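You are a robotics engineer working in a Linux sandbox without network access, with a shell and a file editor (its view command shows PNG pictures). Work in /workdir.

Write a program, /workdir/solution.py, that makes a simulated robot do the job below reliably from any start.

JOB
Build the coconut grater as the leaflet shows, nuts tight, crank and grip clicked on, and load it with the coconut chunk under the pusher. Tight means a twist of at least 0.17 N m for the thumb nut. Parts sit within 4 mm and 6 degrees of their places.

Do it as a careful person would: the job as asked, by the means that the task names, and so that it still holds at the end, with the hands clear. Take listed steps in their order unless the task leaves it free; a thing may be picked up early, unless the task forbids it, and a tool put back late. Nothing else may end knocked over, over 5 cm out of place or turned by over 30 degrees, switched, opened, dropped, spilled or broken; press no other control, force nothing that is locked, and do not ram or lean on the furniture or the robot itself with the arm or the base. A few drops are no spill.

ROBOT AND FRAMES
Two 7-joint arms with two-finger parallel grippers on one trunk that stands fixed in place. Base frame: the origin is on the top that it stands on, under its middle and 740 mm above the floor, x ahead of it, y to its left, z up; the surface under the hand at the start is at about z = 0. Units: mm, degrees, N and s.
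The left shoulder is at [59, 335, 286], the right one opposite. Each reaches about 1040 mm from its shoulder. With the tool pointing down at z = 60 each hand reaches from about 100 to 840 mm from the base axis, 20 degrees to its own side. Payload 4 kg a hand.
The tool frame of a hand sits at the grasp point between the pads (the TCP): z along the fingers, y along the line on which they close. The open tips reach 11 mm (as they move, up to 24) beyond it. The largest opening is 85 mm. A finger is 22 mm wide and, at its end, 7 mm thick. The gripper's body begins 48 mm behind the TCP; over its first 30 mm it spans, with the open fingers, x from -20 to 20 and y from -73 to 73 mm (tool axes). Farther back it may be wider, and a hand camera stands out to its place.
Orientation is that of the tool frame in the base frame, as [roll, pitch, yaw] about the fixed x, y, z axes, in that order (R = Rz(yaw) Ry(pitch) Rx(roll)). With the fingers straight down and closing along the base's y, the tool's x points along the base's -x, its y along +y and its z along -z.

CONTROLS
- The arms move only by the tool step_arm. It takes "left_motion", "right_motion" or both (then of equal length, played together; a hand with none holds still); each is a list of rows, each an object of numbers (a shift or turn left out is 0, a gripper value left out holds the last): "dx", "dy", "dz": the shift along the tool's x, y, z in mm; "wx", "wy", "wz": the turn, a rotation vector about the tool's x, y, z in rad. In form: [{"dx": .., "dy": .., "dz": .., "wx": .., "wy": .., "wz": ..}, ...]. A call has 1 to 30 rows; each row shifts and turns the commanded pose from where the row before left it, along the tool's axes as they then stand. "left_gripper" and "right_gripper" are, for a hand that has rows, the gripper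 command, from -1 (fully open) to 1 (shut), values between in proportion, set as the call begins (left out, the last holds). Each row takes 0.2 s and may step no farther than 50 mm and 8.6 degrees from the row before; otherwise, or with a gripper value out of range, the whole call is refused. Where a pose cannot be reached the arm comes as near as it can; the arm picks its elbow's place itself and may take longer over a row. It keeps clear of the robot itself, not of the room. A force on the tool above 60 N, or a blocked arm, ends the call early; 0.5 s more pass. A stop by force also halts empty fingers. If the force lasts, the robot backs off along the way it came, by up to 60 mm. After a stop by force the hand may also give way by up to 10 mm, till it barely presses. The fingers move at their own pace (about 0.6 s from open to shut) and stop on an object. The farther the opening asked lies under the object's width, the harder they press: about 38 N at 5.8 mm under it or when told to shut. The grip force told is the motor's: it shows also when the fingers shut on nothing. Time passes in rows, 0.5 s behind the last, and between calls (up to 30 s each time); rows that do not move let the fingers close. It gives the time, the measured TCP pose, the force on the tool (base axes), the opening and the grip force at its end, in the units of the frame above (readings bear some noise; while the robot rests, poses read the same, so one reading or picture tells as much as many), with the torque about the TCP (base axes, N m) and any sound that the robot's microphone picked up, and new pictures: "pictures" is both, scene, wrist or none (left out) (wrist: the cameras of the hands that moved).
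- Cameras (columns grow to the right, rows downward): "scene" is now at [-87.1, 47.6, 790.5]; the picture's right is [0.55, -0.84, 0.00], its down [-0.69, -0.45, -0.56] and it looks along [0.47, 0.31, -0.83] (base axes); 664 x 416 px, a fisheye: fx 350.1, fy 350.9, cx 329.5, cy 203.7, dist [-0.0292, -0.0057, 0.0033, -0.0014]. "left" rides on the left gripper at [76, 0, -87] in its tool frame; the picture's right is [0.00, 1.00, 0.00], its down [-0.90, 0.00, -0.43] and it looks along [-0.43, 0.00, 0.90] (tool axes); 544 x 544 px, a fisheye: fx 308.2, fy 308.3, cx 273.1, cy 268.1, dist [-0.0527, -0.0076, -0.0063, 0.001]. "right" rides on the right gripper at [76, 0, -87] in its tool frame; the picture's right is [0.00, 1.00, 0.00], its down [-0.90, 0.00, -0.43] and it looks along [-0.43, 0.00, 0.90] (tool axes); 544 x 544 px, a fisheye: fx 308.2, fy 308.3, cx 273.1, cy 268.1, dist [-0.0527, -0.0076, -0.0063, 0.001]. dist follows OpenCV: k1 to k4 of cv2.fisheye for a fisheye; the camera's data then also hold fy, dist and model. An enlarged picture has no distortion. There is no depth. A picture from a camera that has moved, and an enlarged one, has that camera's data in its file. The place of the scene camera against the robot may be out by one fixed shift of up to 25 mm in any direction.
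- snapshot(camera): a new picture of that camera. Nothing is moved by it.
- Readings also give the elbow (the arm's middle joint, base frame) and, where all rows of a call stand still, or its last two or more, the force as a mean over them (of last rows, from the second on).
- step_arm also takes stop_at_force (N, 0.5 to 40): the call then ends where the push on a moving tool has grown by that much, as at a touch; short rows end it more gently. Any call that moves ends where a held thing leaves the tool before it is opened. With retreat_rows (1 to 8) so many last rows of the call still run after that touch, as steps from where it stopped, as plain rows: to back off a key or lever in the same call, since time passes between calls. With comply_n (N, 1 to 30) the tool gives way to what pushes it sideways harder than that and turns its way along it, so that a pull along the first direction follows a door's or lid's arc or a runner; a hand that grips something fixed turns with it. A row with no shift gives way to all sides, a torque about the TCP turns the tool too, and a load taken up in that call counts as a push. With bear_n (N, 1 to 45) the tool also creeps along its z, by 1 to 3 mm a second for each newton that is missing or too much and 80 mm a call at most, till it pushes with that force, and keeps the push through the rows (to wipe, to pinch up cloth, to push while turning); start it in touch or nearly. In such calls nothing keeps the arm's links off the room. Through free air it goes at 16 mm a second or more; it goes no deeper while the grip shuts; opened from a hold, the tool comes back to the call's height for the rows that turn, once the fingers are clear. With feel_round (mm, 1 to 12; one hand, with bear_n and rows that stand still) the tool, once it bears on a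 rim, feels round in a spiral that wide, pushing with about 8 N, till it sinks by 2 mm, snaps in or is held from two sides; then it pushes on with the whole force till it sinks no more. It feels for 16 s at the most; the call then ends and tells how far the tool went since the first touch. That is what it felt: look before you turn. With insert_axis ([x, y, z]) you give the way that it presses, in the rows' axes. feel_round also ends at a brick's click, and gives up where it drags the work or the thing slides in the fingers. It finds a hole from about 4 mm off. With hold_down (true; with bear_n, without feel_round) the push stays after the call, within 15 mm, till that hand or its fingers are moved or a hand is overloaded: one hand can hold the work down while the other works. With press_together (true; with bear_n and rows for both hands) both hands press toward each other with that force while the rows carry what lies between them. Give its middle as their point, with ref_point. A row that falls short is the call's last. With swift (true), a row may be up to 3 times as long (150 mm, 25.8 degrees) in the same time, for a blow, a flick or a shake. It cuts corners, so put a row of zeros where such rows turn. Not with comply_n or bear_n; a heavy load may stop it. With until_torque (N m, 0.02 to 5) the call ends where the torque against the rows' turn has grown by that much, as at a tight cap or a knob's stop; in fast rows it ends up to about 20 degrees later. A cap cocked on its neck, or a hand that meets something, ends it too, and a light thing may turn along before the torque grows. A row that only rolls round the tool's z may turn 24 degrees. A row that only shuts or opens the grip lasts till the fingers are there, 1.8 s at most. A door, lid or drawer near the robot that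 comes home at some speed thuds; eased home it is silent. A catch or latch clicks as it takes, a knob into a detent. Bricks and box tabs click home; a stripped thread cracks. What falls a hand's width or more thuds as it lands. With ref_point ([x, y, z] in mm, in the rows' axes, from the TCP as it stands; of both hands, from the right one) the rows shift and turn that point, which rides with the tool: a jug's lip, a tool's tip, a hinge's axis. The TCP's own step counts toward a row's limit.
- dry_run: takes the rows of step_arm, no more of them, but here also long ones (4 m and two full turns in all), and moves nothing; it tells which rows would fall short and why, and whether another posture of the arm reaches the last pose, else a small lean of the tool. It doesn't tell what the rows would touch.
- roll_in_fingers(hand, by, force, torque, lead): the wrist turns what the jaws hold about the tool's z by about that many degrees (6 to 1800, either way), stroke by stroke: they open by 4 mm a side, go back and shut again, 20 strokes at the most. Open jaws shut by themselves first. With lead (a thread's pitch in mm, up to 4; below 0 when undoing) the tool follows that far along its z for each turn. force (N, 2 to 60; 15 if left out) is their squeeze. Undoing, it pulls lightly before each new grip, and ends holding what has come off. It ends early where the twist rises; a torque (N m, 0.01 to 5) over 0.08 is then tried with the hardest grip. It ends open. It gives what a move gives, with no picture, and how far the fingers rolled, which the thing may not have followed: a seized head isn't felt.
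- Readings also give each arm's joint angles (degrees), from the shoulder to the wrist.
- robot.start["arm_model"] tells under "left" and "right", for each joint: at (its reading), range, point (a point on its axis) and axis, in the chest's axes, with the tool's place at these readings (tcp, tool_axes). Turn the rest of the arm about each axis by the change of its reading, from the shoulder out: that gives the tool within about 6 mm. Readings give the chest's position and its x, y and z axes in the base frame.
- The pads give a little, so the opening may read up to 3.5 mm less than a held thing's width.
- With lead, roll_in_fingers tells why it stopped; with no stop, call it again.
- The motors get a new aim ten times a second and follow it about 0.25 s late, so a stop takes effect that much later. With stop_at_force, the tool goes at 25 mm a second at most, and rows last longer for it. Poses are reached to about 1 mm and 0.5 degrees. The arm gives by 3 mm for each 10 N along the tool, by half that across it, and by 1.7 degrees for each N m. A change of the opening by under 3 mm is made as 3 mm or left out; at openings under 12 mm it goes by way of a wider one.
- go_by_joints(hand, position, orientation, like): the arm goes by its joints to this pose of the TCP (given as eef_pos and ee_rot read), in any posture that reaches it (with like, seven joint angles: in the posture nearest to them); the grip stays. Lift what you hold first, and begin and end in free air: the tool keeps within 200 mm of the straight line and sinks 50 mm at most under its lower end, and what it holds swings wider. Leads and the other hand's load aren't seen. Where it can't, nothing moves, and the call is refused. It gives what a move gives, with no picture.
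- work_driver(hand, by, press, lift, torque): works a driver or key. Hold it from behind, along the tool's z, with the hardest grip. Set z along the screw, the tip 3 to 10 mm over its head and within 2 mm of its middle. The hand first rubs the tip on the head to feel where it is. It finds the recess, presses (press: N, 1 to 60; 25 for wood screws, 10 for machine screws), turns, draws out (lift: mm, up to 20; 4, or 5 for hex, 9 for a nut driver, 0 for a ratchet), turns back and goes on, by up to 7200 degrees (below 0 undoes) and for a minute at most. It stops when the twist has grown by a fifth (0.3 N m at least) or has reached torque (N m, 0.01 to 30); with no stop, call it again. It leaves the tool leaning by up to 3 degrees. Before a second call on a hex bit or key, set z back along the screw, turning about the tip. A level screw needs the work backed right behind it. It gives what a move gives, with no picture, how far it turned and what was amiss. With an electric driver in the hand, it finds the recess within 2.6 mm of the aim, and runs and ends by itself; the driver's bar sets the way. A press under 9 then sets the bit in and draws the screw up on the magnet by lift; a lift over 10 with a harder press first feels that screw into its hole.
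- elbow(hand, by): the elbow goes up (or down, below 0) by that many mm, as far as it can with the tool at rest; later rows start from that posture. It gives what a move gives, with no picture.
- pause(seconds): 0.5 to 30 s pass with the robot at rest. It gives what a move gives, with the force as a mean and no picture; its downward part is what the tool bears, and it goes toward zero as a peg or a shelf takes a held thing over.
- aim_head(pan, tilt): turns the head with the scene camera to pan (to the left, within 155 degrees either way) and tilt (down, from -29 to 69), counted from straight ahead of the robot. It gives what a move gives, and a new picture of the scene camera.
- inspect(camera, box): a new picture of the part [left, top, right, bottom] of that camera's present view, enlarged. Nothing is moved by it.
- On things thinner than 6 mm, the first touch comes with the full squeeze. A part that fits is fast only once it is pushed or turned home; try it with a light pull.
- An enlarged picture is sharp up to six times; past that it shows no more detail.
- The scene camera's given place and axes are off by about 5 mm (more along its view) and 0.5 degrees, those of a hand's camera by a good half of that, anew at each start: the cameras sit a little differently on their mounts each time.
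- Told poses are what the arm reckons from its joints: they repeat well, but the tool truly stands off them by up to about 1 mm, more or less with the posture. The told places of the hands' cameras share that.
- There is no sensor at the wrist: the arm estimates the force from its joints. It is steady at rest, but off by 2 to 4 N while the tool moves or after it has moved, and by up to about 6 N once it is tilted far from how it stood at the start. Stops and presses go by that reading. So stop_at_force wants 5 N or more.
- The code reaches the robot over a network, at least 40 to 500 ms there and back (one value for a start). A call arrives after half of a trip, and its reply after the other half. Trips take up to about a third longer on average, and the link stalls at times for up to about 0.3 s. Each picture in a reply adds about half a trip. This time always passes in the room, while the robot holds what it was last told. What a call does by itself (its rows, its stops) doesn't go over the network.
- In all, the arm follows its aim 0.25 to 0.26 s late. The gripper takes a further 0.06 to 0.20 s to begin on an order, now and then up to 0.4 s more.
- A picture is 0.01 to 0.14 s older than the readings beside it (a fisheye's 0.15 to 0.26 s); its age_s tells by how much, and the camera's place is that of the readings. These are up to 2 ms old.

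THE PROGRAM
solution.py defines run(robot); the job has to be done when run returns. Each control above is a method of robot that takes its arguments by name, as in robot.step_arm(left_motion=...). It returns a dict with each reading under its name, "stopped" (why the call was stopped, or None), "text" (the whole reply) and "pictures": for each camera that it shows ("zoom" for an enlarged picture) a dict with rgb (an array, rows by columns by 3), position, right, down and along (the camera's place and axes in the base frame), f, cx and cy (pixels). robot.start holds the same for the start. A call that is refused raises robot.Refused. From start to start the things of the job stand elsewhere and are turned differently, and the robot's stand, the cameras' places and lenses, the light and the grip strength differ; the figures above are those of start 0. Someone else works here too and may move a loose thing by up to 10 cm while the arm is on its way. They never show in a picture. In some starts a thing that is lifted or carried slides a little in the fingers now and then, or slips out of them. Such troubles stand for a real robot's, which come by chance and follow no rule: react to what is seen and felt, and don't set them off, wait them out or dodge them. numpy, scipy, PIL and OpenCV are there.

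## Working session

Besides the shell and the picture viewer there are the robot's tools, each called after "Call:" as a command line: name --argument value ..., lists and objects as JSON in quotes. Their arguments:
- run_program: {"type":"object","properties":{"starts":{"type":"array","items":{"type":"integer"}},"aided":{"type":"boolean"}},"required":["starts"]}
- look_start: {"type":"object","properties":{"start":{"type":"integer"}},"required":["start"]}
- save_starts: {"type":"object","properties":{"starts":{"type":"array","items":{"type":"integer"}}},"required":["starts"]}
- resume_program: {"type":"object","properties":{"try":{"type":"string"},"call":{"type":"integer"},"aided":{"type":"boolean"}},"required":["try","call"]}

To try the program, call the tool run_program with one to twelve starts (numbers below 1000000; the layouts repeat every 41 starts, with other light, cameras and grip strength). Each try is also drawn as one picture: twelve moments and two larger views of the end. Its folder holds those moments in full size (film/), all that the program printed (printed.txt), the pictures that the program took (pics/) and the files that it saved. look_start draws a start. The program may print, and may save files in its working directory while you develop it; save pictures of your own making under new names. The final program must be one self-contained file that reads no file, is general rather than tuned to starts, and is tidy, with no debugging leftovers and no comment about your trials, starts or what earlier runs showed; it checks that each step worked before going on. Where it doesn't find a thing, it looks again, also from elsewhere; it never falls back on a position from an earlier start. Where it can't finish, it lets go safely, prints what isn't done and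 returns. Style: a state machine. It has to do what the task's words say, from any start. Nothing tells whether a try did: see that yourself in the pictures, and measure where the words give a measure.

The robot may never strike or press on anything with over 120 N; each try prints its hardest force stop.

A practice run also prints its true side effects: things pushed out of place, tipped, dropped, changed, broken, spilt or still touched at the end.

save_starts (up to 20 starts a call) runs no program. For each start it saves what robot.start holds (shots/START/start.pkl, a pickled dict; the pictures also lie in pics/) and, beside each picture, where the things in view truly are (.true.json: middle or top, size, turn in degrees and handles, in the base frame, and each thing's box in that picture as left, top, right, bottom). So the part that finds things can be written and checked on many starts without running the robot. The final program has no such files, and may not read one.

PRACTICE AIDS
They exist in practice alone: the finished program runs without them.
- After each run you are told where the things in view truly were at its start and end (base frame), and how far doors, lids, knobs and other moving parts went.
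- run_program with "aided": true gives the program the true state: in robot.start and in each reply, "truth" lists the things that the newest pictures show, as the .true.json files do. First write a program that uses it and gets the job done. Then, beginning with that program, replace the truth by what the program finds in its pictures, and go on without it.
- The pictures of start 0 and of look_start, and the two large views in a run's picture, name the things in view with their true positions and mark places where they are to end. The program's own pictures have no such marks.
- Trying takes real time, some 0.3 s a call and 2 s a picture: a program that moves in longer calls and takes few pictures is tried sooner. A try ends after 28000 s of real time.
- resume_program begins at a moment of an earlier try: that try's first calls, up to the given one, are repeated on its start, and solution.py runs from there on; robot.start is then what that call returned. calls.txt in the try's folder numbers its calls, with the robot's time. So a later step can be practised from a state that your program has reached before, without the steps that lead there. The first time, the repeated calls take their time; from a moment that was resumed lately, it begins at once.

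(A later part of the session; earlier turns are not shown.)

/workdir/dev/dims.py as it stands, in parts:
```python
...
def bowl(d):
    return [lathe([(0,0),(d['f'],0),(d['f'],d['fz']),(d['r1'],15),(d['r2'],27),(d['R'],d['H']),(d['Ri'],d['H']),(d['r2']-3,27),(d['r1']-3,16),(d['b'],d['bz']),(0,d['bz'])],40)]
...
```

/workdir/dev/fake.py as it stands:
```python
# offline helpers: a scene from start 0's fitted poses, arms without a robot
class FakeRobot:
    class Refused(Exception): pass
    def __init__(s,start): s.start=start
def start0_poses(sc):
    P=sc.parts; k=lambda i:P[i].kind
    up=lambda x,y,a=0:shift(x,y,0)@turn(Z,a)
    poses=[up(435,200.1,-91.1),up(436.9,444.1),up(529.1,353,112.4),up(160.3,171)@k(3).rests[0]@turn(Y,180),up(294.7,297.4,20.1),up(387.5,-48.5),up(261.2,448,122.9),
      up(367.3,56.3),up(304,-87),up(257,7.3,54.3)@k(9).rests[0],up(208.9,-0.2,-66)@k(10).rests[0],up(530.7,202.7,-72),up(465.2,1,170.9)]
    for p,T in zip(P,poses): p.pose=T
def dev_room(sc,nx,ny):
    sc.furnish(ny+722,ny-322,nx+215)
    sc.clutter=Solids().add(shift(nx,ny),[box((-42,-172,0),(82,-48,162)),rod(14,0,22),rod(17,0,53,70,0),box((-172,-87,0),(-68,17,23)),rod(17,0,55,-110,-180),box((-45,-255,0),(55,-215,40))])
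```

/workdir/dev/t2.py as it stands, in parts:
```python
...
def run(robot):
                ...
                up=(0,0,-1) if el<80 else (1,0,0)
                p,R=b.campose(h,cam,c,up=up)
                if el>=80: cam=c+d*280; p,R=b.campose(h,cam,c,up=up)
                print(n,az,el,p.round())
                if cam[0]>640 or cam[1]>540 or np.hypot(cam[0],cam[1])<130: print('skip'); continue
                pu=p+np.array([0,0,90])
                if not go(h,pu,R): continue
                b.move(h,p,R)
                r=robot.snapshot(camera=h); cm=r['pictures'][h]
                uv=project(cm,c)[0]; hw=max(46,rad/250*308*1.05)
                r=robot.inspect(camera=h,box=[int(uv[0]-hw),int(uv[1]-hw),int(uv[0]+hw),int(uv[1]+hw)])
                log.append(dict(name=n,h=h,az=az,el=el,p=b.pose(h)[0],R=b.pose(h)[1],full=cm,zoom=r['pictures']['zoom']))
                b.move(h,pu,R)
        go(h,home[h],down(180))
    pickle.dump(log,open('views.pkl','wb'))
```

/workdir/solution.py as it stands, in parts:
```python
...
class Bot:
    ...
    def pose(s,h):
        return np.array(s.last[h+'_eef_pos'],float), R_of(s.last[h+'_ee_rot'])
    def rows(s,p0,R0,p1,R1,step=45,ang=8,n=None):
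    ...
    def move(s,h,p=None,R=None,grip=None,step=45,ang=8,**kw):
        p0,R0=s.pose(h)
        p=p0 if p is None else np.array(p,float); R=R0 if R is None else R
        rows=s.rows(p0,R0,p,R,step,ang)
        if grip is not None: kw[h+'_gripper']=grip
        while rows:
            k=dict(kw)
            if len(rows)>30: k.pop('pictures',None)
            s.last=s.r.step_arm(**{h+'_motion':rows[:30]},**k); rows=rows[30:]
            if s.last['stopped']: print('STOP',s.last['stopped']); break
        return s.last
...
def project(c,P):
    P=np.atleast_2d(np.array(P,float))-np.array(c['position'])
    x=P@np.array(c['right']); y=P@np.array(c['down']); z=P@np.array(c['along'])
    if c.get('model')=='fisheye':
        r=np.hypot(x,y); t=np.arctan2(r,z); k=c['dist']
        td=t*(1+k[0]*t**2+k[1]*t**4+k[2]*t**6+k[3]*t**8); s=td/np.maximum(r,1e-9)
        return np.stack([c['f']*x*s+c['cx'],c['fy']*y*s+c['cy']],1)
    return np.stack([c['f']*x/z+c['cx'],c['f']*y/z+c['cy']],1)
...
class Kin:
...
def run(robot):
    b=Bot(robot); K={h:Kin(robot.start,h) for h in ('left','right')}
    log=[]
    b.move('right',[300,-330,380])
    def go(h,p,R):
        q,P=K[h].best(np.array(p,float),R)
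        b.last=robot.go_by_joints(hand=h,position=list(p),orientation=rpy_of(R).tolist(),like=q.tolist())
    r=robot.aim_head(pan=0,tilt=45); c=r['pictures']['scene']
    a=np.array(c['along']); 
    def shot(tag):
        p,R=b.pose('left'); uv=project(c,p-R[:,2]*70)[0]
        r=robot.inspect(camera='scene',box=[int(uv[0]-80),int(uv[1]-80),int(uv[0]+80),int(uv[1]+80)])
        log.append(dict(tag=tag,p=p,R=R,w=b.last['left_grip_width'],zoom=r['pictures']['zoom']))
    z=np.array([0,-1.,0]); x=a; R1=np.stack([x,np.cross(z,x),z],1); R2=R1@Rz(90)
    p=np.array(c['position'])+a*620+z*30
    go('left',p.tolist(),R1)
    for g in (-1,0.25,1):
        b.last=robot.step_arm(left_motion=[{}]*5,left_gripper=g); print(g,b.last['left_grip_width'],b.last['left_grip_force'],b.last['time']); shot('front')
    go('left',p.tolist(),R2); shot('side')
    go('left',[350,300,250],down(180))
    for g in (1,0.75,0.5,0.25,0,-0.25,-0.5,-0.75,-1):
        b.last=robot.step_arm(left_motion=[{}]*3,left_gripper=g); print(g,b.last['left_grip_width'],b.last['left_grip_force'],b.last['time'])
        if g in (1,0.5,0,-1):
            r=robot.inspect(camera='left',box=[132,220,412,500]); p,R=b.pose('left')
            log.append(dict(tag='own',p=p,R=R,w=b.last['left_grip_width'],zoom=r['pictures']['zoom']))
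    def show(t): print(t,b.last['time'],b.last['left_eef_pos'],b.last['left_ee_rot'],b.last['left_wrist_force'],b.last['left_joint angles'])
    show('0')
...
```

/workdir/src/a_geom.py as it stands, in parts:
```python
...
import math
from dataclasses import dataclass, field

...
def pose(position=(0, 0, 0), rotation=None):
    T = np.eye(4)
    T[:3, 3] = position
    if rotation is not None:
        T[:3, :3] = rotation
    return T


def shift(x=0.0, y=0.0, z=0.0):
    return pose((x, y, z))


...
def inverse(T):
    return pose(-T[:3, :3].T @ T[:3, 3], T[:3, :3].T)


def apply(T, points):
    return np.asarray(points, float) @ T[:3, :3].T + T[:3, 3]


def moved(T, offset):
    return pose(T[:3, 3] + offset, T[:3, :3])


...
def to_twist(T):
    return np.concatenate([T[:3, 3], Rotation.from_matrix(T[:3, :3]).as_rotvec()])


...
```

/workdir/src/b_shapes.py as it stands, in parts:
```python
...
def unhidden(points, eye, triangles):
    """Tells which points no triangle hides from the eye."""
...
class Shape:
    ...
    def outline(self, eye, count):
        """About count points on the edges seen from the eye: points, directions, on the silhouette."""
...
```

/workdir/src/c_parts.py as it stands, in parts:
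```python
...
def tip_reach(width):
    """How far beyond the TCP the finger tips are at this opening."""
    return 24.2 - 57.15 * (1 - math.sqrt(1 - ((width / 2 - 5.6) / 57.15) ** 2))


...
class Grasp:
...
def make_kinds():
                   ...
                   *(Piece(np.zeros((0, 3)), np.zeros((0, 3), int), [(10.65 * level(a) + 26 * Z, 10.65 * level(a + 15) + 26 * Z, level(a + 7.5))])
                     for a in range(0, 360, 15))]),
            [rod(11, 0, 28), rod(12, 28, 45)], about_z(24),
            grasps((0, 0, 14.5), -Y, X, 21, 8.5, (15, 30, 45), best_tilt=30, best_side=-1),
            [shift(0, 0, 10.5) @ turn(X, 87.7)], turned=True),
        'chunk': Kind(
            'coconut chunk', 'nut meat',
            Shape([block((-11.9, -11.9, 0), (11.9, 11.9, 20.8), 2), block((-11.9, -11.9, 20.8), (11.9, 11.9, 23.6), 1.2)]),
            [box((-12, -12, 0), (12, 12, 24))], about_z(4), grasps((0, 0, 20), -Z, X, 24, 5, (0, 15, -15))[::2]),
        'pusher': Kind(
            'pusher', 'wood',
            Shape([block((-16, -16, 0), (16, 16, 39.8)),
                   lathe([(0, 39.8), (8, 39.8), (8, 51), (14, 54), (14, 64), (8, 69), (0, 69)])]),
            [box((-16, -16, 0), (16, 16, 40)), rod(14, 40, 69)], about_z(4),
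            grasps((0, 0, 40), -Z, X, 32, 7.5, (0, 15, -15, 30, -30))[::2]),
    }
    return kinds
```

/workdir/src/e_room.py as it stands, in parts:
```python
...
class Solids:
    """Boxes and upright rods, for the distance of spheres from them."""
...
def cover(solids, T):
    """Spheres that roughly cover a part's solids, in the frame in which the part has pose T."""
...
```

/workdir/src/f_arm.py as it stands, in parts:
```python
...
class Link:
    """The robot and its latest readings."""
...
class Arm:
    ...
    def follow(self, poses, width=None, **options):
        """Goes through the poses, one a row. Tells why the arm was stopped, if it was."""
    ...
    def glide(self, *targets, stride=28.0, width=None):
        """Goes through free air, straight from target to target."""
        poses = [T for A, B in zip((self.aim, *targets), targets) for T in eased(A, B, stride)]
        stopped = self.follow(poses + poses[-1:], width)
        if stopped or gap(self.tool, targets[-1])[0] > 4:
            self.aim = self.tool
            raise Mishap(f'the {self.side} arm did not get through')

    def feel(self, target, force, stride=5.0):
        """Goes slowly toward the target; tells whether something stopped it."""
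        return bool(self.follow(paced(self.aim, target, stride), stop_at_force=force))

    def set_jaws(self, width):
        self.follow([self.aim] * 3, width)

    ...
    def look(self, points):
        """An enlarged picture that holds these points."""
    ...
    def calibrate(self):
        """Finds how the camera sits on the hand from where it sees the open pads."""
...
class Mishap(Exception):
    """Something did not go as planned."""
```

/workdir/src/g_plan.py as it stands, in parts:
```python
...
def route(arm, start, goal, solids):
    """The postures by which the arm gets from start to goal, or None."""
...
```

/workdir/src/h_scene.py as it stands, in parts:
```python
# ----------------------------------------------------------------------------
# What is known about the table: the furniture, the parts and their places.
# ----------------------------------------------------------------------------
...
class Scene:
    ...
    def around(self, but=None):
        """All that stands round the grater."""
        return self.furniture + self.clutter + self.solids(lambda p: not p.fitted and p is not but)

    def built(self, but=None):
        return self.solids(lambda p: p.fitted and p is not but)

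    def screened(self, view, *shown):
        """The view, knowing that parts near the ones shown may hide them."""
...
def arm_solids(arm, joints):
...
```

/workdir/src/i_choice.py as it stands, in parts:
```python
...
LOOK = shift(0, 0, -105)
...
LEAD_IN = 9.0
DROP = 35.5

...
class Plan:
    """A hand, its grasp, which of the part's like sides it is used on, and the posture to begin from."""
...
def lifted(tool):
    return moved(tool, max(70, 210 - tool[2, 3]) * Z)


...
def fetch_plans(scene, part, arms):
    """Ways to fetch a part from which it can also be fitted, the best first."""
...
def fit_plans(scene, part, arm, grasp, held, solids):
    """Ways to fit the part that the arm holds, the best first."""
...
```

```bash
cd /workdir; sed -i 's/grasps((0, 0, 20), -Z, X, 24, 5, (0, 15, -15))\[::2\]/grasps((0, 0, 23.6), -Z, X, 24, 6.5)[:1]/' src/c_parts.py; sed -i 's/^DROP = 35.5/DROP = 39.5/' src/i_choice.py
cat > src/k_job.py <<'E'
# ----------------------------------------------------------------------------
# The job, as a state machine.
# ----------------------------------------------------------------------------

class State(Enum):
    SURVEY = auto()
    CHOOSE = auto()
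    APPROACH = auto()
    GRASP = auto()
    CARRY = auto()
    ALIGN = auto()
    INSERT = auto()
    RELEASE = auto()
    VERIFY = auto()
    FINISH = auto()
    DONE = auto()


def corners(part, T=None):
    return apply(part.pose if T is None else T, part.kind.shape.corners)


class Job:
    def __init__(self, robot):
        self.link = Link(robot)
        self.arms = [Arm(self.link, side) for side in ('left', 'right')]
        self.scene = Scene()
        self.part = self.plan = self.held = None

    def run(self, state=State.SURVEY):
        while state is not State.DONE:
            state = getattr(self, state.name.lower())()

    @property
    def arm(self):
        return self.plan.arm

    def other(self, arm):
        return self.arms[arm is self.arms[0]]

    def obstacles(self, arm):
        other = self.other(arm)
        carried = self.part if self.held is not None else None
        return self.scene.around(carried) + self.scene.built(carried) + arm_solids(other, other.joints)

    def travel(self, arm, joints):
        """Takes the arm to a posture, if there is a way."""
        way = route(arm, arm.joints, joints, self.obstacles(arm))
        return way is not None and all(arm.go(posture) for posture in way)

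    def park(self, arm):
        if not arm.resting and not self.travel(arm, arm.rest):
            raise Mishap(f'the {arm.side} arm finds no way to its rest')

    def sight(self, view, part, spread):
        """Refines the pose of a part that stands still; tells how well it matches the picture."""
        found, score = locate([self.scene.screened(view, part)], part.kind.shape, part.pose, spread)
        if score > 0.45:
            part.pose = found
        return score

    def choose(self):
        self.part = next((part for part in self.scene.parts if not part.fitted), None)
        return State.FINISH if self.part is None else State.APPROACH

    def approach(self):
        part = self.part
        for plan in fetch_plans(self.scene, part, self.arms):
            self.park(self.other(plan.arm))
            if self.travel(plan.arm, plan.joints):
                self.plan = plan
                part.pose = part.pose @ plan.turned
                return State.GRASP
        raise Mishap(f'no way to reach the {part.kind.label}')

    def grasp(self):
        part, arm, grasp = self.part, self.arm, self.plan.grasp
        arm.set_jaws(grasp.opening)
        upright = part.kind.turned and abs(part.pose[2, 2]) > 0.9
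        self.sight(arm.look(corners(part)), part, (3, 3, 0.6, 0, 0, 0 if upright else 5))
        tool = part.pose @ grasp.tool
        arm.glide(tool @ shift(0, 0, -48))
        if arm.feel(tool, 10):
            raise Mishap('the fingers met something')
        arm.set_jaws(0)
        self.held = inverse(arm.tool) @ part.pose
        arm.load = cover(part.kind.solids, self.held)
        arm.glide(lifted(arm.aim))
        return State.CARRY

    def carry(self):
        arm = self.arm
        for plan in fit_plans(self.scene, self.part, arm, self.plan.grasp, self.held, self.obstacles(arm)):
            if self.travel(arm, plan.joints):
                self.plan = plan
                return State.ALIGN
        raise Mishap(f'no way to carry the {self.part.kind.label}')

    def align(self):
        part, arm = self.part, self.arm
        part.pose = arm.tool @ self.held
        near = [*corners(part), *corners(part, part.target)]
        view = arm.look(near)
        pinch = arm.tool @ shift(0, 0, tip_reach(arm.width) - 8)
        part.pose, _ = locate([self.scene.screened(view, part)], part.kind.shape, part.pose, (1.5, 0.7, 0.8, 1, 2, 1), pinch)
        self.held = inverse(arm.tool) @ part.pose
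        self.sight(view, part.host, (1.5, 1.5, 0.6, 0.3, 0.3, 1))
        return State.INSERT

    def insert(self):
        part, arm = self.part, self.arm
        home = part.target @ self.plan.turned @ inverse(self.held)
        arm.glide(moved(home, -part.inward * (part.travel + LEAD_IN)))
        arm.feel(moved(home, part.inward * 2), 10, 3.5)
        return State.RELEASE

    def release(self):
        part, arm = self.part, self.arm
        part.pose = arm.tool @ self.held
        arm.aim, tool = arm.aim, arm.tool
        arm.follow([tool] * 2)
        arm.set_jaws(self.plan.grasp.opening)
        self.held, arm.load = None, np.zeros((0, 4))
        arm.glide(tool @ LOOK)
        return State.VERIFY

    def verify(self):
        part, arm = self.part, self.arm
        part.pose = part.target
        self.sight(arm.look(corners(part)), part, (2, 2, 2, 1, 1, 0 if part.kind.turned else 2))
        part.fitted = True
        return State.CHOOSE

    def finish(self):
        for arm in self.arms:
            self.park(arm)
        return State.DONE


def run(robot):
    Job(robot).run()
E
sed -i 's/^from dataclasses import dataclass, field/from dataclasses import dataclass, field\nfrom enum import Enum, auto/' src/a_geom.py
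cat > dev/hook.py <<'E'

# ================= dev hook =================
import pickle, base64, traceback, time as _time, zlib
from PIL import Image
np.set_printoptions(precision=1,suppress=True,linewidth=200)
DEV=dict(calls=0,pics=0,link=None,log=[],verbose=True)
def P(*a): print('[%d %.0fs]'%(DEV['calls'],DEV['link'].readings['time']),*a)
def show(T):
    return '%s rpy%s'%(T[:3,3].round(1),Rotation.from_matrix(T[:3,:3]).as_euler('xyz',degrees=True).round(1))
def delta(A,B):
    return 'd%s r%s'%((B[:3,3]-A[:3,3]).round(1),np.degrees(Rotation.from_matrix(B[:3,:3]@A[:3,:3].T).as_rotvec()).round(1))
_call=Link.call
def call(self,control,**a):
    t0=self.readings['time']; q0={h:np.array(self.readings[h+'_joint angles']) for h in('left','right')}
    try: r=_call(self,control,**a)
    except Exception as e:
        P('REFUSED',control,e); raise
    DEV['calls']+=1
    if control=='go_by_joints':
        h=a['hand']; q=np.array(r[h+'_joint angles'])
        if DEV['verbose'] or r['stopped']: P('  go',h,'dq %.0f'%abs(q-q0[h]).max(),'t %.1f'%(r['time']-t0),'off %.1f'%abs(q-a['like']).max(),q.round(),r['stopped'] or '')
    elif control=='step_arm':
        for h in('left','right'):
          if h+'_motion' in a:
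            extra=[l for l in r['text'].split('\n') if not l.startswith(('time','left_','right_','chest','head'))]
            if extra or r['stopped'] or (DEV['verbose'] and (len(a)>1)):
                P('  step',h,len(a[h+'_motion']),{k:round(v,2) if isinstance(v,float) else v for k,v in a.items() if 'motion' not in k},'pos',r[h+'_eef_pos'],'F',r[h+'_wrist_force'],'w',r[h+'_grip_width'],r[h+'_grip_force'],extra)
    elif control not in('inspect','snapshot','aim_head'): P('  ',control,a,r['text'].replace('\n',' | ')[:900])
    return r
Link.call=call
def overlay(view,items):
    im=view.rgb.copy()
    for shape,T,col in items:
        p,_,s=shape.outline(apply(inverse(T),view.eye),700); w=apply(T,p); w=w[unhidden(w,view.eye,view.screens)]
        for u in view.project(w):
            if 0<=u[0]<im.shape[1]-1 and 0<=u[1]<im.shape[0]-1: im[int(round(u[1])),int(round(u[0]))]=col
    return im
_locate=locate
def locate(views,shape,guess,spread,frame=None,**k):
    T,s=_locate(views,shape,guess,spread,frame,**k)
    job=DEV.get('job'); name=next((p.kind.label for p in job.scene.parts if p.kind.shape is shape),'other').split()[-1]
    if not DEV.get('quiet'):
        DEV['pics']+=1
        P('  locate',name,'%.2f'%s,delta(guess,T),'#%d'%DEV['pics'])
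        Image.fromarray(overlay(views[0],[(shape,T,(0,0,255))])).save('L%03d_%s.jpg'%(DEV['pics'],name),quality=88)
    return T,s
def save_state(job,state):
    parts=job.scene.parts
    d=dict(state=state.name,calls=DEV['calls'],parts=[{k:v for k,v in vars(p).items() if k in('pose','fitted','rest','tries')} for p in parts],
        furniture=job.scene.furniture.entries,clutter=job.scene.clutter.entries,
        arms=[{k:v for k,v in vars(a).items() if k in('aim','mount','load','camera')} for a in job.arms],held=job.held,
        part=job.part and parts.index(job.part),
        plan=job.plan and (job.arms.index(job.plan.arm),vars(job.plan.grasp),job.plan.turned,job.plan.joints))
    pickle.dump(d,open('state_%04d.pkl'%DEV['calls'],'wb'))
def load_state(job,d):
    parts=job.scene.parts
    for p,v in zip(parts,d['parts']): vars(p).update(v)
    for a,v in zip(job.arms,d['arms']): vars(a).update(v)
    job.scene.furniture=Solids(d['furniture']); job.scene.clutter=Solids(d['clutter']); job.held=d['held']
    job.part=None if d['part'] is None else parts[d['part']]
    if d['plan']: job.plan=Plan(job.arms[d['plan'][0]],Grasp(**d['plan'][1]),d['plan'][2],d['plan'][3],0)
    DEV['calls']=d['calls']
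    return State[d['state']]
def wrap_states(cls):
    for st in State:
        n=st.name.lower()
        if hasattr(cls,n):
            def make(f,st):
                def g(self):
                    save_state(self,st); P(st.name,self.part.kind.label if self.part else '')
                    if DEV.get('stop') and DEV['stop'](self,st): return State.DONE
                    return f(self)
                return g
            setattr(cls,n,make(getattr(cls,n),st))
class Resumed:
    def __init__(s,robot,first):
        s.__dict__['r']=robot; s.__dict__['start']={**first,**robot.start,'pictures':first['pictures']}
    def __getattr__(s,n): return getattr(s.r,n)
def run(robot):
    cls=globals().get('DevJob',Job); wrap_states(cls)
    blob=globals().get('BLOB') and pickle.loads(zlib.decompress(base64.b64decode(BLOB)))
    if blob: robot=Resumed(robot,blob['first'])
    else:
        first=dict(robot.start); first['pictures']={k:{**v,'rgb':np.zeros_like(v['rgb'])} for k,v in first['pictures'].items()}; first.pop('truth',None)
        pickle.dump(first,open('first.pkl','wb'))
    job=cls(robot); DEV['job']=job; DEV['link']=job.link
    if blob: pickle.dump(blob['first'],open('first.pkl','wb'))
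    t=_time.process_time()
    try:
        if blob:
            st=load_state(job,blob['state'])
            if hasattr(job,'resumed'): st=job.resumed(st) or st
            job.run(st)
        else: job.run()
    except Exception: print(traceback.format_exc()[-1500:])
    P('end; cpu %.0f s'%(_time.process_time()-t))
E
cat > dev/build.py <<'E'
"""build.py [exp.py] [run:call]  -> solution.py ; no args = final program"""
import sys,glob,pickle,base64,zlib
src=''.join(open(f).read() for f in sorted(glob.glob('/workdir/src/*.py')))
args=sys.argv[1:]
if args:
    src+=open('/workdir/dev/hook.py').read()
    for a in args:
        if a.endswith('.py'): src+='\n'+open('/workdir/dev/'+a).read()
        elif ':' in a:
            r,c=a.split(':'); d=glob.glob(f'/workdir/runs/{int(r):03d}_*')[0]
            blob=dict(first=pickle.load(open(d+'/first.pkl','rb')),state=pickle.load(open(f'{d}/state_{int(c):04d}.pkl','rb')))
            print(d,blob['state']['state'],blob['state']['part'])
            src+='\nBLOB=%r\n'%base64.b64encode(zlib.compress(pickle.dumps(blob))).decode()
compile(src,'solution.py','exec')
open('/workdir/solution.py','w').write(src); print(len(src.split('\n')),'lines')
E
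cat > dev/e1.py <<'E'
class DevJob(Job):
    def survey(self):
        start0_poses(self.scene); dev_room(self.scene,380,-170)
        for a in self.arms:
            self.park(a); a.calibrate(); P(a.side,to_twist(a.mount)[:3])
        return State.CHOOSE
DEV['stop']=lambda job,st: job.part is job.scene.parts[7] and st is State.INSERT
E
python3 dev/build.py fake.py e1.py
```

```text
1513 lines
```

Call:
run_program --starts '[0]'

```text
start 0: the program ran to its end; ended at 233 s after 113 calls; force stops 0; side effects: grater nut1 is still touched; picture: runs/007_start0/film.png
truly, at the start (base frame, mm): green grater base middle [435.0, 199.0, 23.0], turned -91.0 degrees; white catch bowl middle [437.0, 444.0, 21.0], turned -155.0 degrees; square post middle [529.0, 353.0, 51.0], turned 112.0 degrees; lock pin middle [160.0, 156.0, 9.0], turned 180.0 degrees; drum cradle middle [295.0, 297.0, 35.0], turned 20.0 degrees; grater drum middle [388.0, -48.0, 46.0], turned 17.0 degrees; feed hood middle [261.0, 448.0, 39.0], turned 123.0 degrees; coconut chunk middle [531.0, 202.0, 12.0], turned -72.0 degrees; wooden pusher middle [465.0, 2.0, 35.0], turned 171.0 degrees; thumb nut middle [304.0, -87.0, 12.0], turned -47.0 degrees; thumb nut middle [367.0, 57.0, 12.0], turned -145.0 degrees; grater crank middle [289.0, 26.0, 11.0], turned 54.0 degrees; crank grip middle [188.0, -9.0, 11.0], turned 24.0 degrees; brass top nut middle [380.0, -170.0, 11.0], turned -90.0 degrees; rusty cone middle [450.0, -170.0, 26.0], turned -90.0 degrees; scrap tin middle [260.0, -205.0, 11.0], turned -90.0 degrees
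truly, at the end (base frame, mm): green grater base middle [435.0, 199.0, 23.0], turned -91.0 degrees; white catch bowl middle [436.0, 233.0, 37.0], turned -6.0 degrees; square post middle [434.0, 160.0, 67.0], turned 89.0 degrees; lock pin middle [159.0, 239.0, 9.0], turned 172.0 degrees; drum cradle middle [434.0, 160.0, 136.0], turned -91.0 degrees; grater drum middle [434.0, 149.0, 150.0], turned -1.0 degrees; feed hood middle [434.0, 160.0, 190.0], turned -91.0 degrees; coconut chunk middle [531.0, 202.0, 12.0], turned -72.0 degrees; wooden pusher middle [465.0, 2.0, 35.0], turned 171.0 degrees; thumb nut middle [304.0, -87.0, 12.0], turned -47.0 degrees; thumb nut middle [359.0, 161.0, 257.0], turned -146.0 degrees; grater crank middle [289.0, 26.0, 11.0], turned 54.0 degrees; crank grip middle [188.0, -9.0, 11.0], turned 24.0 degrees; new cone middle [270.0, -350.0, 26.0], turned -90.0 degrees; coconut grater leaflet middle [673.0, 203.0, 133.0], turned -90.0 degrees; pimento mill middle [400.0, -280.0, 81.0], turned -90.0 degrees
.6  0.6 -0.3] r[-0.  -0.1  0.2] #24
[93 205s]   locate cradle 0.82 d[ 0.8 -2.  -0.2] r[0.  0.  0.4] #25
[93 205s] INSERT feed hood
[94 208s]   step left 6 {} pos [434.3, 165.3, 258.4] F [0.0, 1.2, -1.1] w 42.1 37.5 ["left joints allow a turn about the tool's z of: [250.0, -140.0]"]
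[95 210s]   step left 11 {'stop_at_force': 10} pos [434.2, 164.9, 224.3] F [-1.2, 0.5, 2.0] w 42.1 37.1 ["left joints allow a turn about the tool's z of: [250.0, -140.0]"]
[95 210s] RELEASE feed hood
[96 211s]   step left 2 {} pos [434.1, 164.8, 224.7] F [-0.8, 0.5, -2.4] w 42.1 37.6 ["left joints allow a turn about the tool's z of: [250.0, -140.0]"]
[97 213s]   step left 3 {'left_gripper': -0.31} pos [434.1, 164.8, 224.7] F [-0.8, 0.5, -0.7] w 55.2 0.1 ["left joints allow a turn about the tool's z of: [250.0, -140.0]"]
[98 215s]   step left 7 {} pos [435.4, 216.6, 315.8] F [-4.3, -0.5, -0.3] w 55.2 0.1 ["left joints allow a turn about the tool's z of: [240.0, -140.0]"]
[98 215s] VERIFY feed hood
[99 215s]   locate hood 0.96 d[ 0.2 -0.4  0. ] r[ 0.  -0.  -0.1] #26
[99 215s] CHOOSE feed hood
[99 215s] APPROACH thumb nut
[100 218s]   go left dq 45 t 3.3 off 0.4 [ 42.  14.   0.  83.   0.  84. -42.] 
[101 221s]   go left dq 37 t 2.6 off 0.6 [ 41.  26.  -1. 108.   0.  46. -42.] 
[101 221s] GRASP thumb nut
[102 222s]   step left 3 {'left_gripper': 0.11} pos [367.3, 56.7, 138.8] F [-1.1, 0.5, 1.8] w 38.4 0.1 ["left joints allow a turn about the tool's z of: [280.0, -200.0]"]
[103 222s]   locate nut 0.96 d[-0.9  0.9  0.1] r[0. 0. 0.] #27
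[104 224s]   step left 6 {} pos [366.2, 57.2, 82.1] F [-2.1, 0.1, 2.0] w 38.4 0.1 ["left joints allow a turn about the tool's z of: [280.0, -190.0]"]
[105 227s]   step left 10 {'stop_at_force': 10} pos [366.4, 57.1, 34.0] F [0.0, 0.7, -0.9] w 38.4 0.0 ["left joints allow a turn about the tool's z of: [280.0, -190.0]"]
[106 228s]   step left 3 {'left_gripper': 1.0} pos [366.4, 57.0, 34.4] F [-0.1, 0.6, -0.6] w 23.9 38.0 ["left joints allow a turn about the tool's z of: [280.0, -190.0]"]
[107 231s]   step left 10 {} pos [366.6, 56.9, 210.2] F [-1.1, 1.9, 0.0] w 23.9 37.8 ["left joints allow a turn about the tool's z of: [280.0, -200.0]"]
[107 231s] CARRY thumb nut
[108 232s]   go left dq 14 t 1.6 off 1.6 [ 31.   7.   2. 104.  -0.  69. -28.] 
[108 232s] ALIGN thumb nut
[109 232s]   locate nut 0.96 d[ 0.  -0.4 -0.8] r[ 0.1 -0.   0. ] #28
[109 232s]   locate cradle 0.62 d[ 0.2 -0.1 -0. ] r[0.  0.  0.1] #29
[109 232s] INSERT thumb nut
[109 232s] end; cpu 7 s
```

```bash
cd /workdir; sed -i "s/extra=\[l for l in r\['text'\].split('\\\\n') if not l.startswith(('time','left_','right_','chest','head'))\]/extra=[l for l in r['text'].split('\\\\n') if not l.startswith(('time','left_','right_','chest','head','left joints','right joints'))]/" dev/hook.py; grep -n "extra=" dev/hook.py; sed 's/\["[a-z]* joints allow.*//' runs/007_start0/printed.txt | grep -v "{} pos" | head -130
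```

```text
25:            extra=[l for l in r['text'].split('\n') if not l.startswith(('time','left_','right_','chest','head','left joints','right joints'))]
[0 0s] SURVEY 
[1 9s]   go left dq 156 t 8.8 off 0.8 [  1. -25.   0. 115.   0.  90.  -0.] 
[2 9s]   locate other 0.75 d[2.7 1.2 2. ] r[ 0.1 -0.   0. ] #1
[2 9s] left [1.1 1.6 3. ]
[3 16s]   go right dq 132 t 7.6 off 0.6 [ -0. -25.   0. 115.  -0.  90.   1.] 
[4 16s]   locate other 0.79 d[-1.9 -1.2  1.6] r[-0.  0.  0.] #2
[4 16s] right [-1.1 -2.4  0.6]
[4 16s] CHOOSE 
[4 16s] APPROACH catch bowl
[5 20s]   go left dq 46 t 3.6 off 0.8 [  0.  21.   1. 113.  13.  47.  -9.] 
[5 20s] GRASP catch bowl
[6 22s]   step left 3 {'left_gripper': 0.48} pos [436.8, 383.4, 153.4] F [0.6, 2.6, 0.7] w 22.1 0.1 
[7 22s]   locate bowl 0.71 d[-1.2  0.  -0.6] r[0. 0. 0.] #3
[9 26s]   step left 10 {'stop_at_force': 10} pos [436.2, 401.3, 49.3] F [-0.2, 1.3, 0.3] w 22.1 0.0 
[10 28s]   step left 3 {'left_gripper': 1.0} pos [436.0, 401.4, 49.4] F [-0.4, 1.9, 1.0] w 5.5 36.3 
[11 30s] CARRY catch bowl
[12 38s]   go left dq 140 t 7.9 off 0.5 [   2.   30.    1.  100.  -11.   56. -143.] 
[12 38s] ALIGN catch bowl
[13 38s]   locate bowl 0.62 d[ 1.7  0.2 -0.6] r[ 0.  -0.5  0.4] #4
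[13 38s]   locate base 0.85 d[ 0.8 -0.5 -0.2] r[ 0. -0. -0.] #5
[13 38s] INSERT catch bowl
[15 42s]   step left 5 {'stop_at_force': 10} pos [457.7, 269.0, 65.1] F [-3.1, 0.3, 5.2] w 5.5 36.3 
[15 42s] RELEASE catch bowl
[17 44s]   step left 3 {'left_gripper': 0.48} pos [457.6, 268.9, 65.0] F [-2.3, -0.2, 0.1] w 22.1 0.1 
[18 46s] VERIFY catch bowl
[19 46s]   locate bowl 0.53 d[0.2 0.6 1.2] r[-0.   0.2  0. ] #6
[19 46s] CHOOSE catch bowl
[19 46s] APPROACH post
[20 50s]   go left dq 34 t 3.2 off 0.6 [  -3.   28.    1.   92.   -0.   60. -109.] 
[20 50s] GRASP post
[21 51s]   step left 3 {'left_gripper': 0.01} pos [529.3, 353.1, 192.3] F [-2.3, 0.5, 1.2] w 42.1 0.0 
[22 51s]   locate post 0.96 d[ 0.8 -0.5 -0.5] r[0. 0. 0.] #7
[24 56s]   step left 10 {'stop_at_force': 10} pos [530.1, 352.2, 87.2] F [-2.4, 1.7, 1.2] w 42.1 0.1 
[25 57s]   step left 3 {'left_gripper': 1.0} pos [529.9, 352.3, 87.1] F [-2.7, 1.6, 1.1] w 28.1 37.8 
[26 59s] CARRY post
[27 62s]   go left dq 28 t 2.1 off 0.6 [  27.   21.    1.  100.   -0.   58. -115.] 
[27 62s] ALIGN post
[28 62s]   locate post 0.77 d[ 1.2 -1.1 -1.4] r[-2.  -0.4 -0.2] #8
[28 62s]   locate base 0.98 d[-0.5 -0.5 -0.1] r[ 0.1 -0.  -0.1] #9
[28 62s] INSERT post
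[30 67s]   step left 12 {'stop_at_force': 10} pos [434.0, 157.4, 106.4] F [0.4, -1.4, -0.6] w 28.1 37.5 
[30 67s] RELEASE post
[32 69s]   step left 3 {'left_gripper': 0.01} pos [434.0, 157.4, 106.4] F [0.8, -0.7, -0.6] w 41.6 0.1 
[33 71s] VERIFY post
[34 71s]   locate post 0.92 d[-0.4  0.5  0.3] r[-0.1  0.1  0.1] #10
[34 71s] CHOOSE post
[34 71s] APPROACH lock pin
[35 78s]   go left dq 115 t 7.1 off 0.4 [  0. -25.   0. 115.   0.  90.  -0.] 
[36 83s]   go right dq 78 t 4.2 off 1.7 [78. 39. -2. 85.  1. 57. 10.] 
[36 83s] GRASP lock pin
[37 84s]   step right 3 {'right_gripper': 0.25} pos [160.0, 184.6, 131.1] F [0.7, -1.7, -1.6] w 32.0 0.1 
[38 84s]   locate pin 0.94 d[ 0.3 -1.2 -0.2] r[ 0.   0.  -0.4] #11
[40 89s]   step right 10 {'stop_at_force': 10} pos [161.1, 183.4, 25.9] F [0.0, 0.3, -1.2] w 32.0 0.1 
[41 91s]   step right 3 {'right_gripper': 1.0} pos [161.1, 183.5, 26.0] F [0.0, 0.2, -1.2] w 0.0 28.6 
[42 93s] CARRY lock pin
[43 100s]   go right dq 116 t 6.7 off 0.7 [ 31.   5.   1.  79.  -0.  96. 126.] 
[44 103s]   go right dq 41 t 2.6 off 2.1 [ 60.  46.   2.  74.  -2.  60. 122.] 
[44 103s] ALIGN lock pin
[45 103s]   locate pin 0.17 d[ 0.2 -0.   0. ] r[-0. -0.  0.] #12
[45 103s]   locate base 0.85 d[0.7 0.2 0.1] r[-0.  0. -0.] #13
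[45 103s] INSERT lock pin
[47 109s]   step right 18 {'stop_at_force': 10} pos [400.9, 160.4, 47.2] F [-0.6, -2.0, -1.2] w 0.0 29.2 
[47 109s] RELEASE lock pin
[49 111s]   step right 3 {'right_gripper': 0.25} pos [399.8, 160.0, 47.3] F [-0.3, -0.8, -1.0] w 32.0 0.0 
[50 113s] VERIFY lock pin
[51 113s]   locate pin 0.29 d[ 1.7 -0.2  0.3] r[-0.  0. -0.] #14
[51 113s] CHOOSE lock pin
[51 113s] APPROACH drum cradle
[52 121s]   go right dq 124 t 7.5 off 0.4 [ -0. -25.  -0. 115.  -0.  90.   0.] 
[53 124s]   go left dq 42 t 2.8 off 1.2 [ 11.  17. -18. 128.  21.  49.  26.] 
[53 124s] GRASP drum cradle
[54 125s]   step left 3 {'left_gripper': -0.69} pos [302.5, 275.3, 136.5] F [-1.2, 2.9, 0.3] w 72.9 0.0 
[55 125s]   locate cradle 0.91 d[-0.7  1.   0.1] r[ 0.   0.  -0.1] #15
[57 130s]   step left 10 {'stop_at_force': 10} pos [292.6, 301.7, 35.3] F [0.4, -0.5, 1.7] w 72.9 0.0 
[58 131s]   step left 3 {'left_gripper': 1.0} pos [292.4, 301.8, 35.2] F [0.4, -0.5, 2.3] w 55.9 38.2 
[59 134s] CARRY drum cradle
[60 140s]   go left dq 98 t 5.8 off 2.4 [ 11.  13. -22. 111.  18.  46. 138.] 
[60 140s] ALIGN drum cradle
[61 140s]   locate cradle 0.84 d[ 0.2  1.  -0.3] r[ 0.2 -0.1 -0.3] #16
[61 140s]   locate post 0.98 d[0.4 1.5 0.1] r[ 0.   0.  -0.1] #17
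[61 140s] INSERT drum cradle
[63 144s]   step left 8 {'stop_at_force': 10} pos [438.2, 159.9, 135.9] F [1.0, 2.0, 1.9] w 55.9 37.4 
[63 144s] RELEASE drum cradle
[65 147s]   step left 3 {'left_gripper': -0.69} pos [438.2, 159.9, 135.9] F [1.1, 2.2, 1.4] w 72.5 0.0 
[66 149s] VERIFY drum cradle
[67 149s]   locate cradle 0.91 d[-0.2 -0.8  1.1] r[-0.1 -0.  -0.1] #18
[67 149s] CHOOSE drum cradle
[67 149s] APPROACH grater drum
[68 153s]   go left dq 41 t 3.8 off 1.1 [  6.  50. -21.  77. -26.  76. 124.] 
[68 153s] GRASP grater drum
[69 154s]   step left 3 {'left_gripper': 0.25} pos [446.5, 10.5, 167.2] F [-3.7, -1.0, -1.2] w 32.4 0.0 
[70 154s]   locate drum 0.97 d[-0.1  1.9 -0.8] r[0. 0. 0.] #19
[72 159s]   step left 10 {'stop_at_force': 10} pos [393.7, -40.3, 91.5] F [-3.0, -0.2, 0.4] w 32.4 0.1 
[73 161s]   step left 3 {'left_gripper': 1.0} pos [395.0, -40.0, 93.2] F [-2.1, 0.5, 3.7] w 12.0 37.8 
[74 163s] CARRY grater drum
[75 166s]   go left dq 37 t 2.7 off 0.4 [-14.  22. -26.  76. -29. 108. 119.] 
[76 174s]   go left dq 98 t 8.0 off 1.3 [58. 42. -1. 74. 34. 99. 21.] 
[76 174s] ALIGN grater drum
[77 174s]   locate drum 0.74 d[ 1.7  0.1 -0.7] r[ 0.1 -0.  -0.7] #20
[77 174s]   locate cradle 0.87 d[-1.1  1.5  0.7] r[ 0.1  0.  -0. ] #21
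[77 174s] INSERT grater drum
[79 179s]   step left 11 {'stop_at_force': 10} pos [430.6, 102.2, 161.0] F [1.4, 2.2, 6.1] w 12.0 37.5 
[79 179s] RELEASE grater drum
[81 181s]   step left 3 {'left_gripper': 0.25} pos [431.6, 102.9, 162.1] F [2.2, 3.0, 3.6] w 31.5 0.0 
[82 183s] VERIFY grater drum
[83 183s]   locate drum 0.82 d[ 0.4  0.8 -0.6] r[-1.1  0.1 -0. ] #22
[83 183s] CHOOSE grater drum
[83 183s] APPROACH feed hood
[84 186s]   go left dq 28 t 2.5 off 0.4 [ 42.  20.  -3.  88.  25. 104.  27.] 
[85 189s]   go left dq 44 t 3.0 off 0.9 [ 12.  19.   1. 125.  24.  61.  30.] 
[85 189s] GRASP feed hood
[86 190s]   step left 3 {'left_gripper': -0.31} pos [293.4, 398.3, 164.2] F [-1.6, 3.0, 2.5] w 55.7 0.0 
[87 190s]   locate hood 0.97 d[-1.5  1.1  0.2] r[ 0.   0.  -0.1] #23
[89 195s]   step left 10 {'stop_at_force': 10} pos [263.0, 443.6, 73.8] F [0.9, 0.8, 2.4] w 55.7 0.0 
[90 197s]   step left 3 {'left_gripper': 1.0} pos [263.1, 443.6, 73.8] F [0.9, -0.1, 3.9] w 42.1 37.8 
[91 199s] CARRY feed hood
[91 199s] REFUSED go_by_joints it found no way there; nothing moved
[91 199s] REFUSED go_by_joints it found no way there; nothing moved
[91 199s] REFUSED go_by_joints it found no way there; nothing moved
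[91 199s] REFUSED go_by_joints it found no way there; nothing moved
[92 205s]   go left dq 109 t 6.6 off 2.1 [ 34.  13.  43. 100. -39.  80. -70.] 
[92 205s] ALIGN feed hood
[93 205s]   locate hood 0.93 d[ 0.6  0.6 -0.3] r[-0.  -0.1  0.2] #24
[93 205s]   locate cradle 0.82 d[ 0.8 -2.  -0.2] r[0.  0.  0.4] #25
[93 205s] INSERT feed hood
[95 210s]   step left 11 {'stop_at_force': 10} pos [434.2, 164.9, 224.3] F [-1.2, 0.5, 2.0] w 42.1 37.1 
[95 210s] RELEASE feed hood
[97 213s]   step left 3 {'left_gripper': -0.31} pos [434.1, 164.8, 224.7] F [-0.8, 0.5, -0.7] w 55.2 0.1 
[98 215s] VERIFY feed hood
[99 215s]   locate hood 0.96 d[ 0.2 -0.4  0. ] r[ 0.  -0.  -0.1] #26
```

View /workdir/runs/007_start0/film.png

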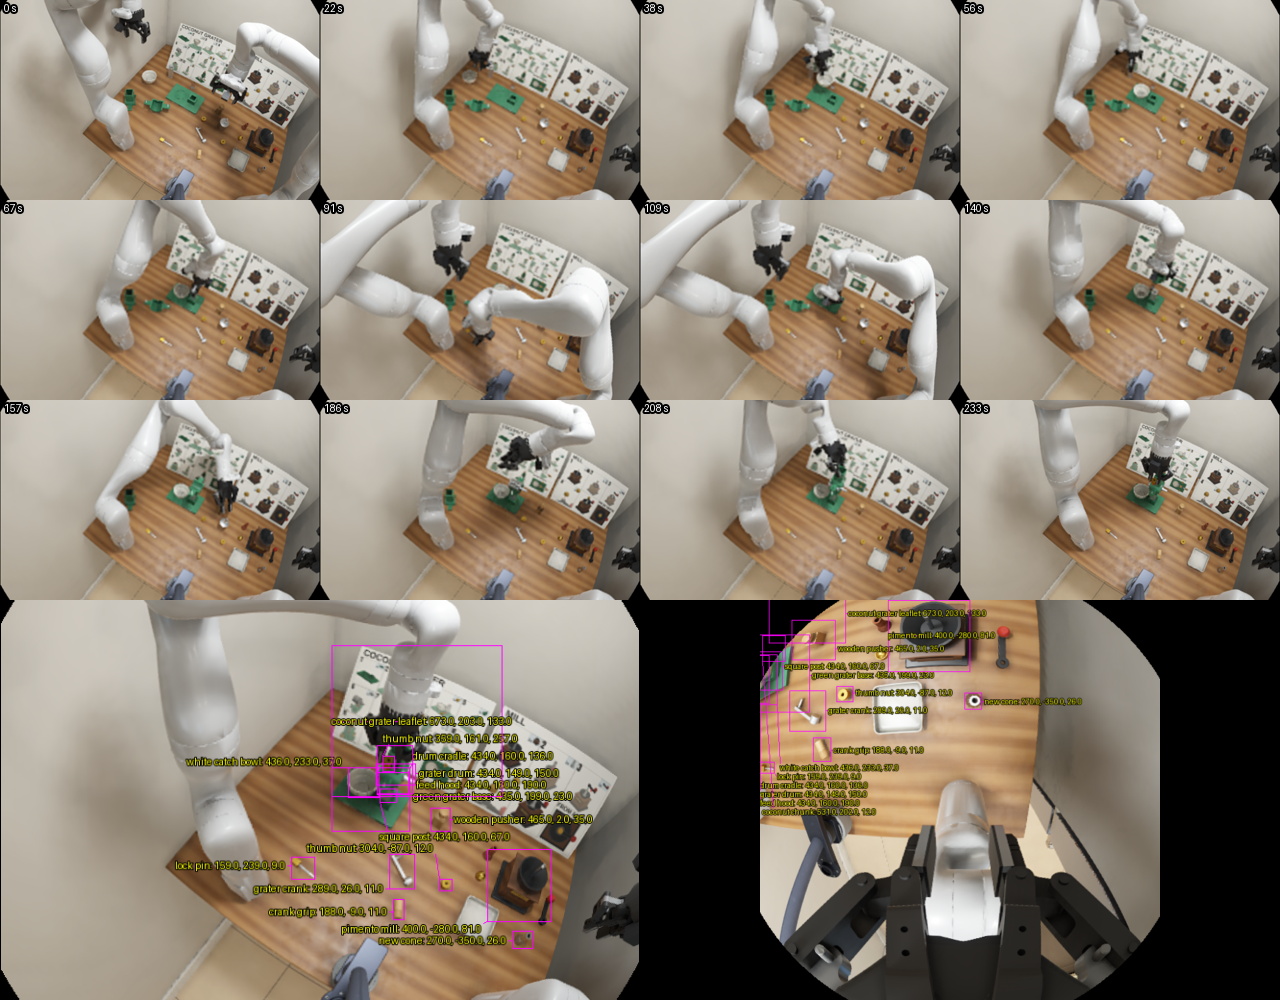

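```bash
cd /workdir
sed 's/\["[a-z]* joints allow.*//' runs/007_start0/printed.txt | sed -n '/APPROACH post/,/CHOOSE post/p'; ls runs/007_start0 | head -80 | tr '\n' ' '; python3 - <<'E'
import pickle,numpy as np
np.set_printoptions(precision=2,suppress=True)
for c in (27,28,30):
    d=pickle.load(open(f'/workdir/runs/007_start0/state_{c:04d}.pkl','rb')); print(d['state'],d['arms'][0]['aim'][:3,3],d['parts'][0]['pose'][:3,3],d['parts'][2]['pose'][:3,3],d['held'][:3,3])
D=pickle.load(open('/workdir/dev/dims2.pkl','rb')); print({k:v[:3,3] for k,v in D[1].items()}); print(D[0]['base'] if 'base' in D[0] else D[0])
E
```

```text
[19 46s] APPROACH post
[20 50s]   go left dq 34 t 3.2 off 0.6 [  -3.   28.    1.   92.   -0.   60. -109.] 
[20 50s] GRASP post
[21 51s]   step left 3 {'left_gripper': 0.01} pos [529.3, 353.1, 192.3] F [-2.3, 0.5, 1.2] w 42.1 0.0 
[22 51s]   locate post 0.96 d[ 0.8 -0.5 -0.5] r[0. 0. 0.] #7
[23 53s]   step left 6 {} pos [529.9, 352.2, 135.1] F [-0.3, 0.2, 1.1] w 42.1 0.1 
[24 56s]   step left 10 {'stop_at_force': 10} pos [530.1, 352.2, 87.2] F [-2.4, 1.7, 1.2] w 42.1 0.1 
[25 57s]   step left 3 {'left_gripper': 1.0} pos [529.9, 352.3, 87.1] F [-2.7, 1.6, 1.1] w 28.1 37.8 
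[26 59s]   step left 8 {} pos [529.6, 352.0, 210.5] F [1.2, 2.9, -1.4] w 28.1 37.9 
[26 59s] CARRY post
[27 62s]   go left dq 28 t 2.1 off 0.6 [  27.   21.    1.  100.   -0.   58. -115.] 
[27 62s] ALIGN post
[28 62s]   locate post 0.77 d[ 1.2 -1.1 -1.4] r[-2.  -0.4 -0.2] #8
[28 62s]   locate base 0.98 d[-0.5 -0.5 -0.1] r[ 0.1 -0.  -0.1] #9
[28 62s] INSERT post
[29 64s]   step left 6 {} pos [434.0, 157.5, 141.3] F [0.1, -1.6, -1.6] w 28.1 37.9 
[30 67s]   step left 12 {'stop_at_force': 10} pos [434.0, 157.4, 106.4] F [0.4, -1.4, -0.6] w 28.1 37.5 
[30 67s] RELEASE post
[31 68s]   step left 2 {} pos [434.1, 157.4, 106.4] F [0.4, -1.2, -0.4] w 28.1 38.1 
[32 69s]   step left 3 {'left_gripper': 0.01} pos [434.0, 157.4, 106.4] F [0.8, -0.7, -0.6] w 41.6 0.1 
[33 71s]   step left 7 {} pos [433.9, 153.6, 211.2] F [-1.4, 2.3, 0.2] w 41.6 0.0 
[33 71s] VERIFY post
[34 71s]   locate post 0.92 d[-0.4  0.5  0.3] r[-0.1  0.1  0.1] #10
[34 71s] CHOOSE post
L001_other.jpg L002_other.jpg L003_bowl.jpg L004_bowl.jpg L005_base.jpg L006_bowl.jpg L007_post.jpg L008_post.jpg L009_base.jpg L010_post.jpg L011_pin.jpg L012_pin.jpg L013_base.jpg L014_pin.jpg L015_cradle.jpg L016_cradle.jpg L017_post.jpg L018_cradle.jpg L019_drum.jpg L020_drum.jpg L021_cradle.jpg L022_drum.jpg L023_hood.jpg L024_hood.jpg L025_cradle.jpg L026_hood.jpg L027_nut.jpg L028_nut.jpg L029_cradle.jpg calls.txt film film.png first.pkl pics printed.txt solution.py state_0000.pkl state_0004.pkl state_0005.pkl state_0011.pkl state_0012.pkl state_0013.pkl state_0015.pkl state_0018.pkl state_0019.pkl state_0020.pkl state_0026.pkl state_0027.pkl state_0028.pkl state_0030.pkl state_0033.pkl state_0034.pkl state_0036.pkl state_0042.pkl state_0044.pkl state_0045.pkl state_0047.pkl state_0050.pkl state_0051.pkl state_0053.pkl state_0059.pkl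 state_0060.pkl state_0061.pkl state_0063.pkl state_0066.pkl state_0067.pkl state_0068.pkl state_0074.pkl state_0076.pkl state_0077.pkl state_0079.pkl state_0082.pkl state_0083.pkl state_0085.pkl state_0091.pkl state_0092.pkl state_0093.pkl state_0095.pkl state_0098.pkl state_0099.pkl ALIGN [433.9 138.6 205.7] [435.8  199.62  -0.16] [529.9  352.47  -0.52] [ 0.   -0.4  87.61]
INSERT [433.9 138.6 205.7] [435.35 199.12  -0.25] [435.02 137.55 116.69] [-1.02  0.84 89.01]
RELEASE [434.  157.4 106.4] [435.35 199.12  -0.25] [435.02 137.55 116.69] [-1.02  0.84 89.01]
{'base': array([434.96, 200.06,   0.  ]), 'bowl': array([436.88, 444.08,   0.  ]), 'post': array([529.12, 352.99,  -0.  ]), 'cradle': array([294.71, 297.39,  -0.  ]), 'hood': array([261.19, 448.01,   0.  ]), 'chunk': array([530.71, 202.72,  -0.  ]), 'pin': array([160.25, 170.88,   8.65]), 'drum': array([387.49, -48.54,  -0.  ]), 'pusher': array([465.22,   1.04,   0.  ]), 'nut': array([367.34,  56.33,   0.  ]), 'crank': array([256.98,   7.3 ,  11.29]), 'grip': array([208.9 ,  -0.19,   9.97])}
{'L': np.float64(95.00023980376417), 'W': np.float64(59.99959115223842), 'h': np.float64(14.136311207170696), 'r': np.float64(3.0000609750999407), 'si': np.float64(14.519049353479183), 'so': np.float64(21.559568531224528), 'H': np.float64(44.2837562701929), 'sx': np.float64(40.319329429687556), 'ri': np.float64(29.134170781160513), 'ro': np.float64(31.693370764591563), 'rh': np.float64(18.460486438511126), 'rx': np.float64(-33.12195088541785), 'hz': np.float64(30.367898590367666), 'hr': np.float64(3.450851691368957), 'siy': np.float64(14.540073093545967), 'soy': np.float64(21.363120348884163)}
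```

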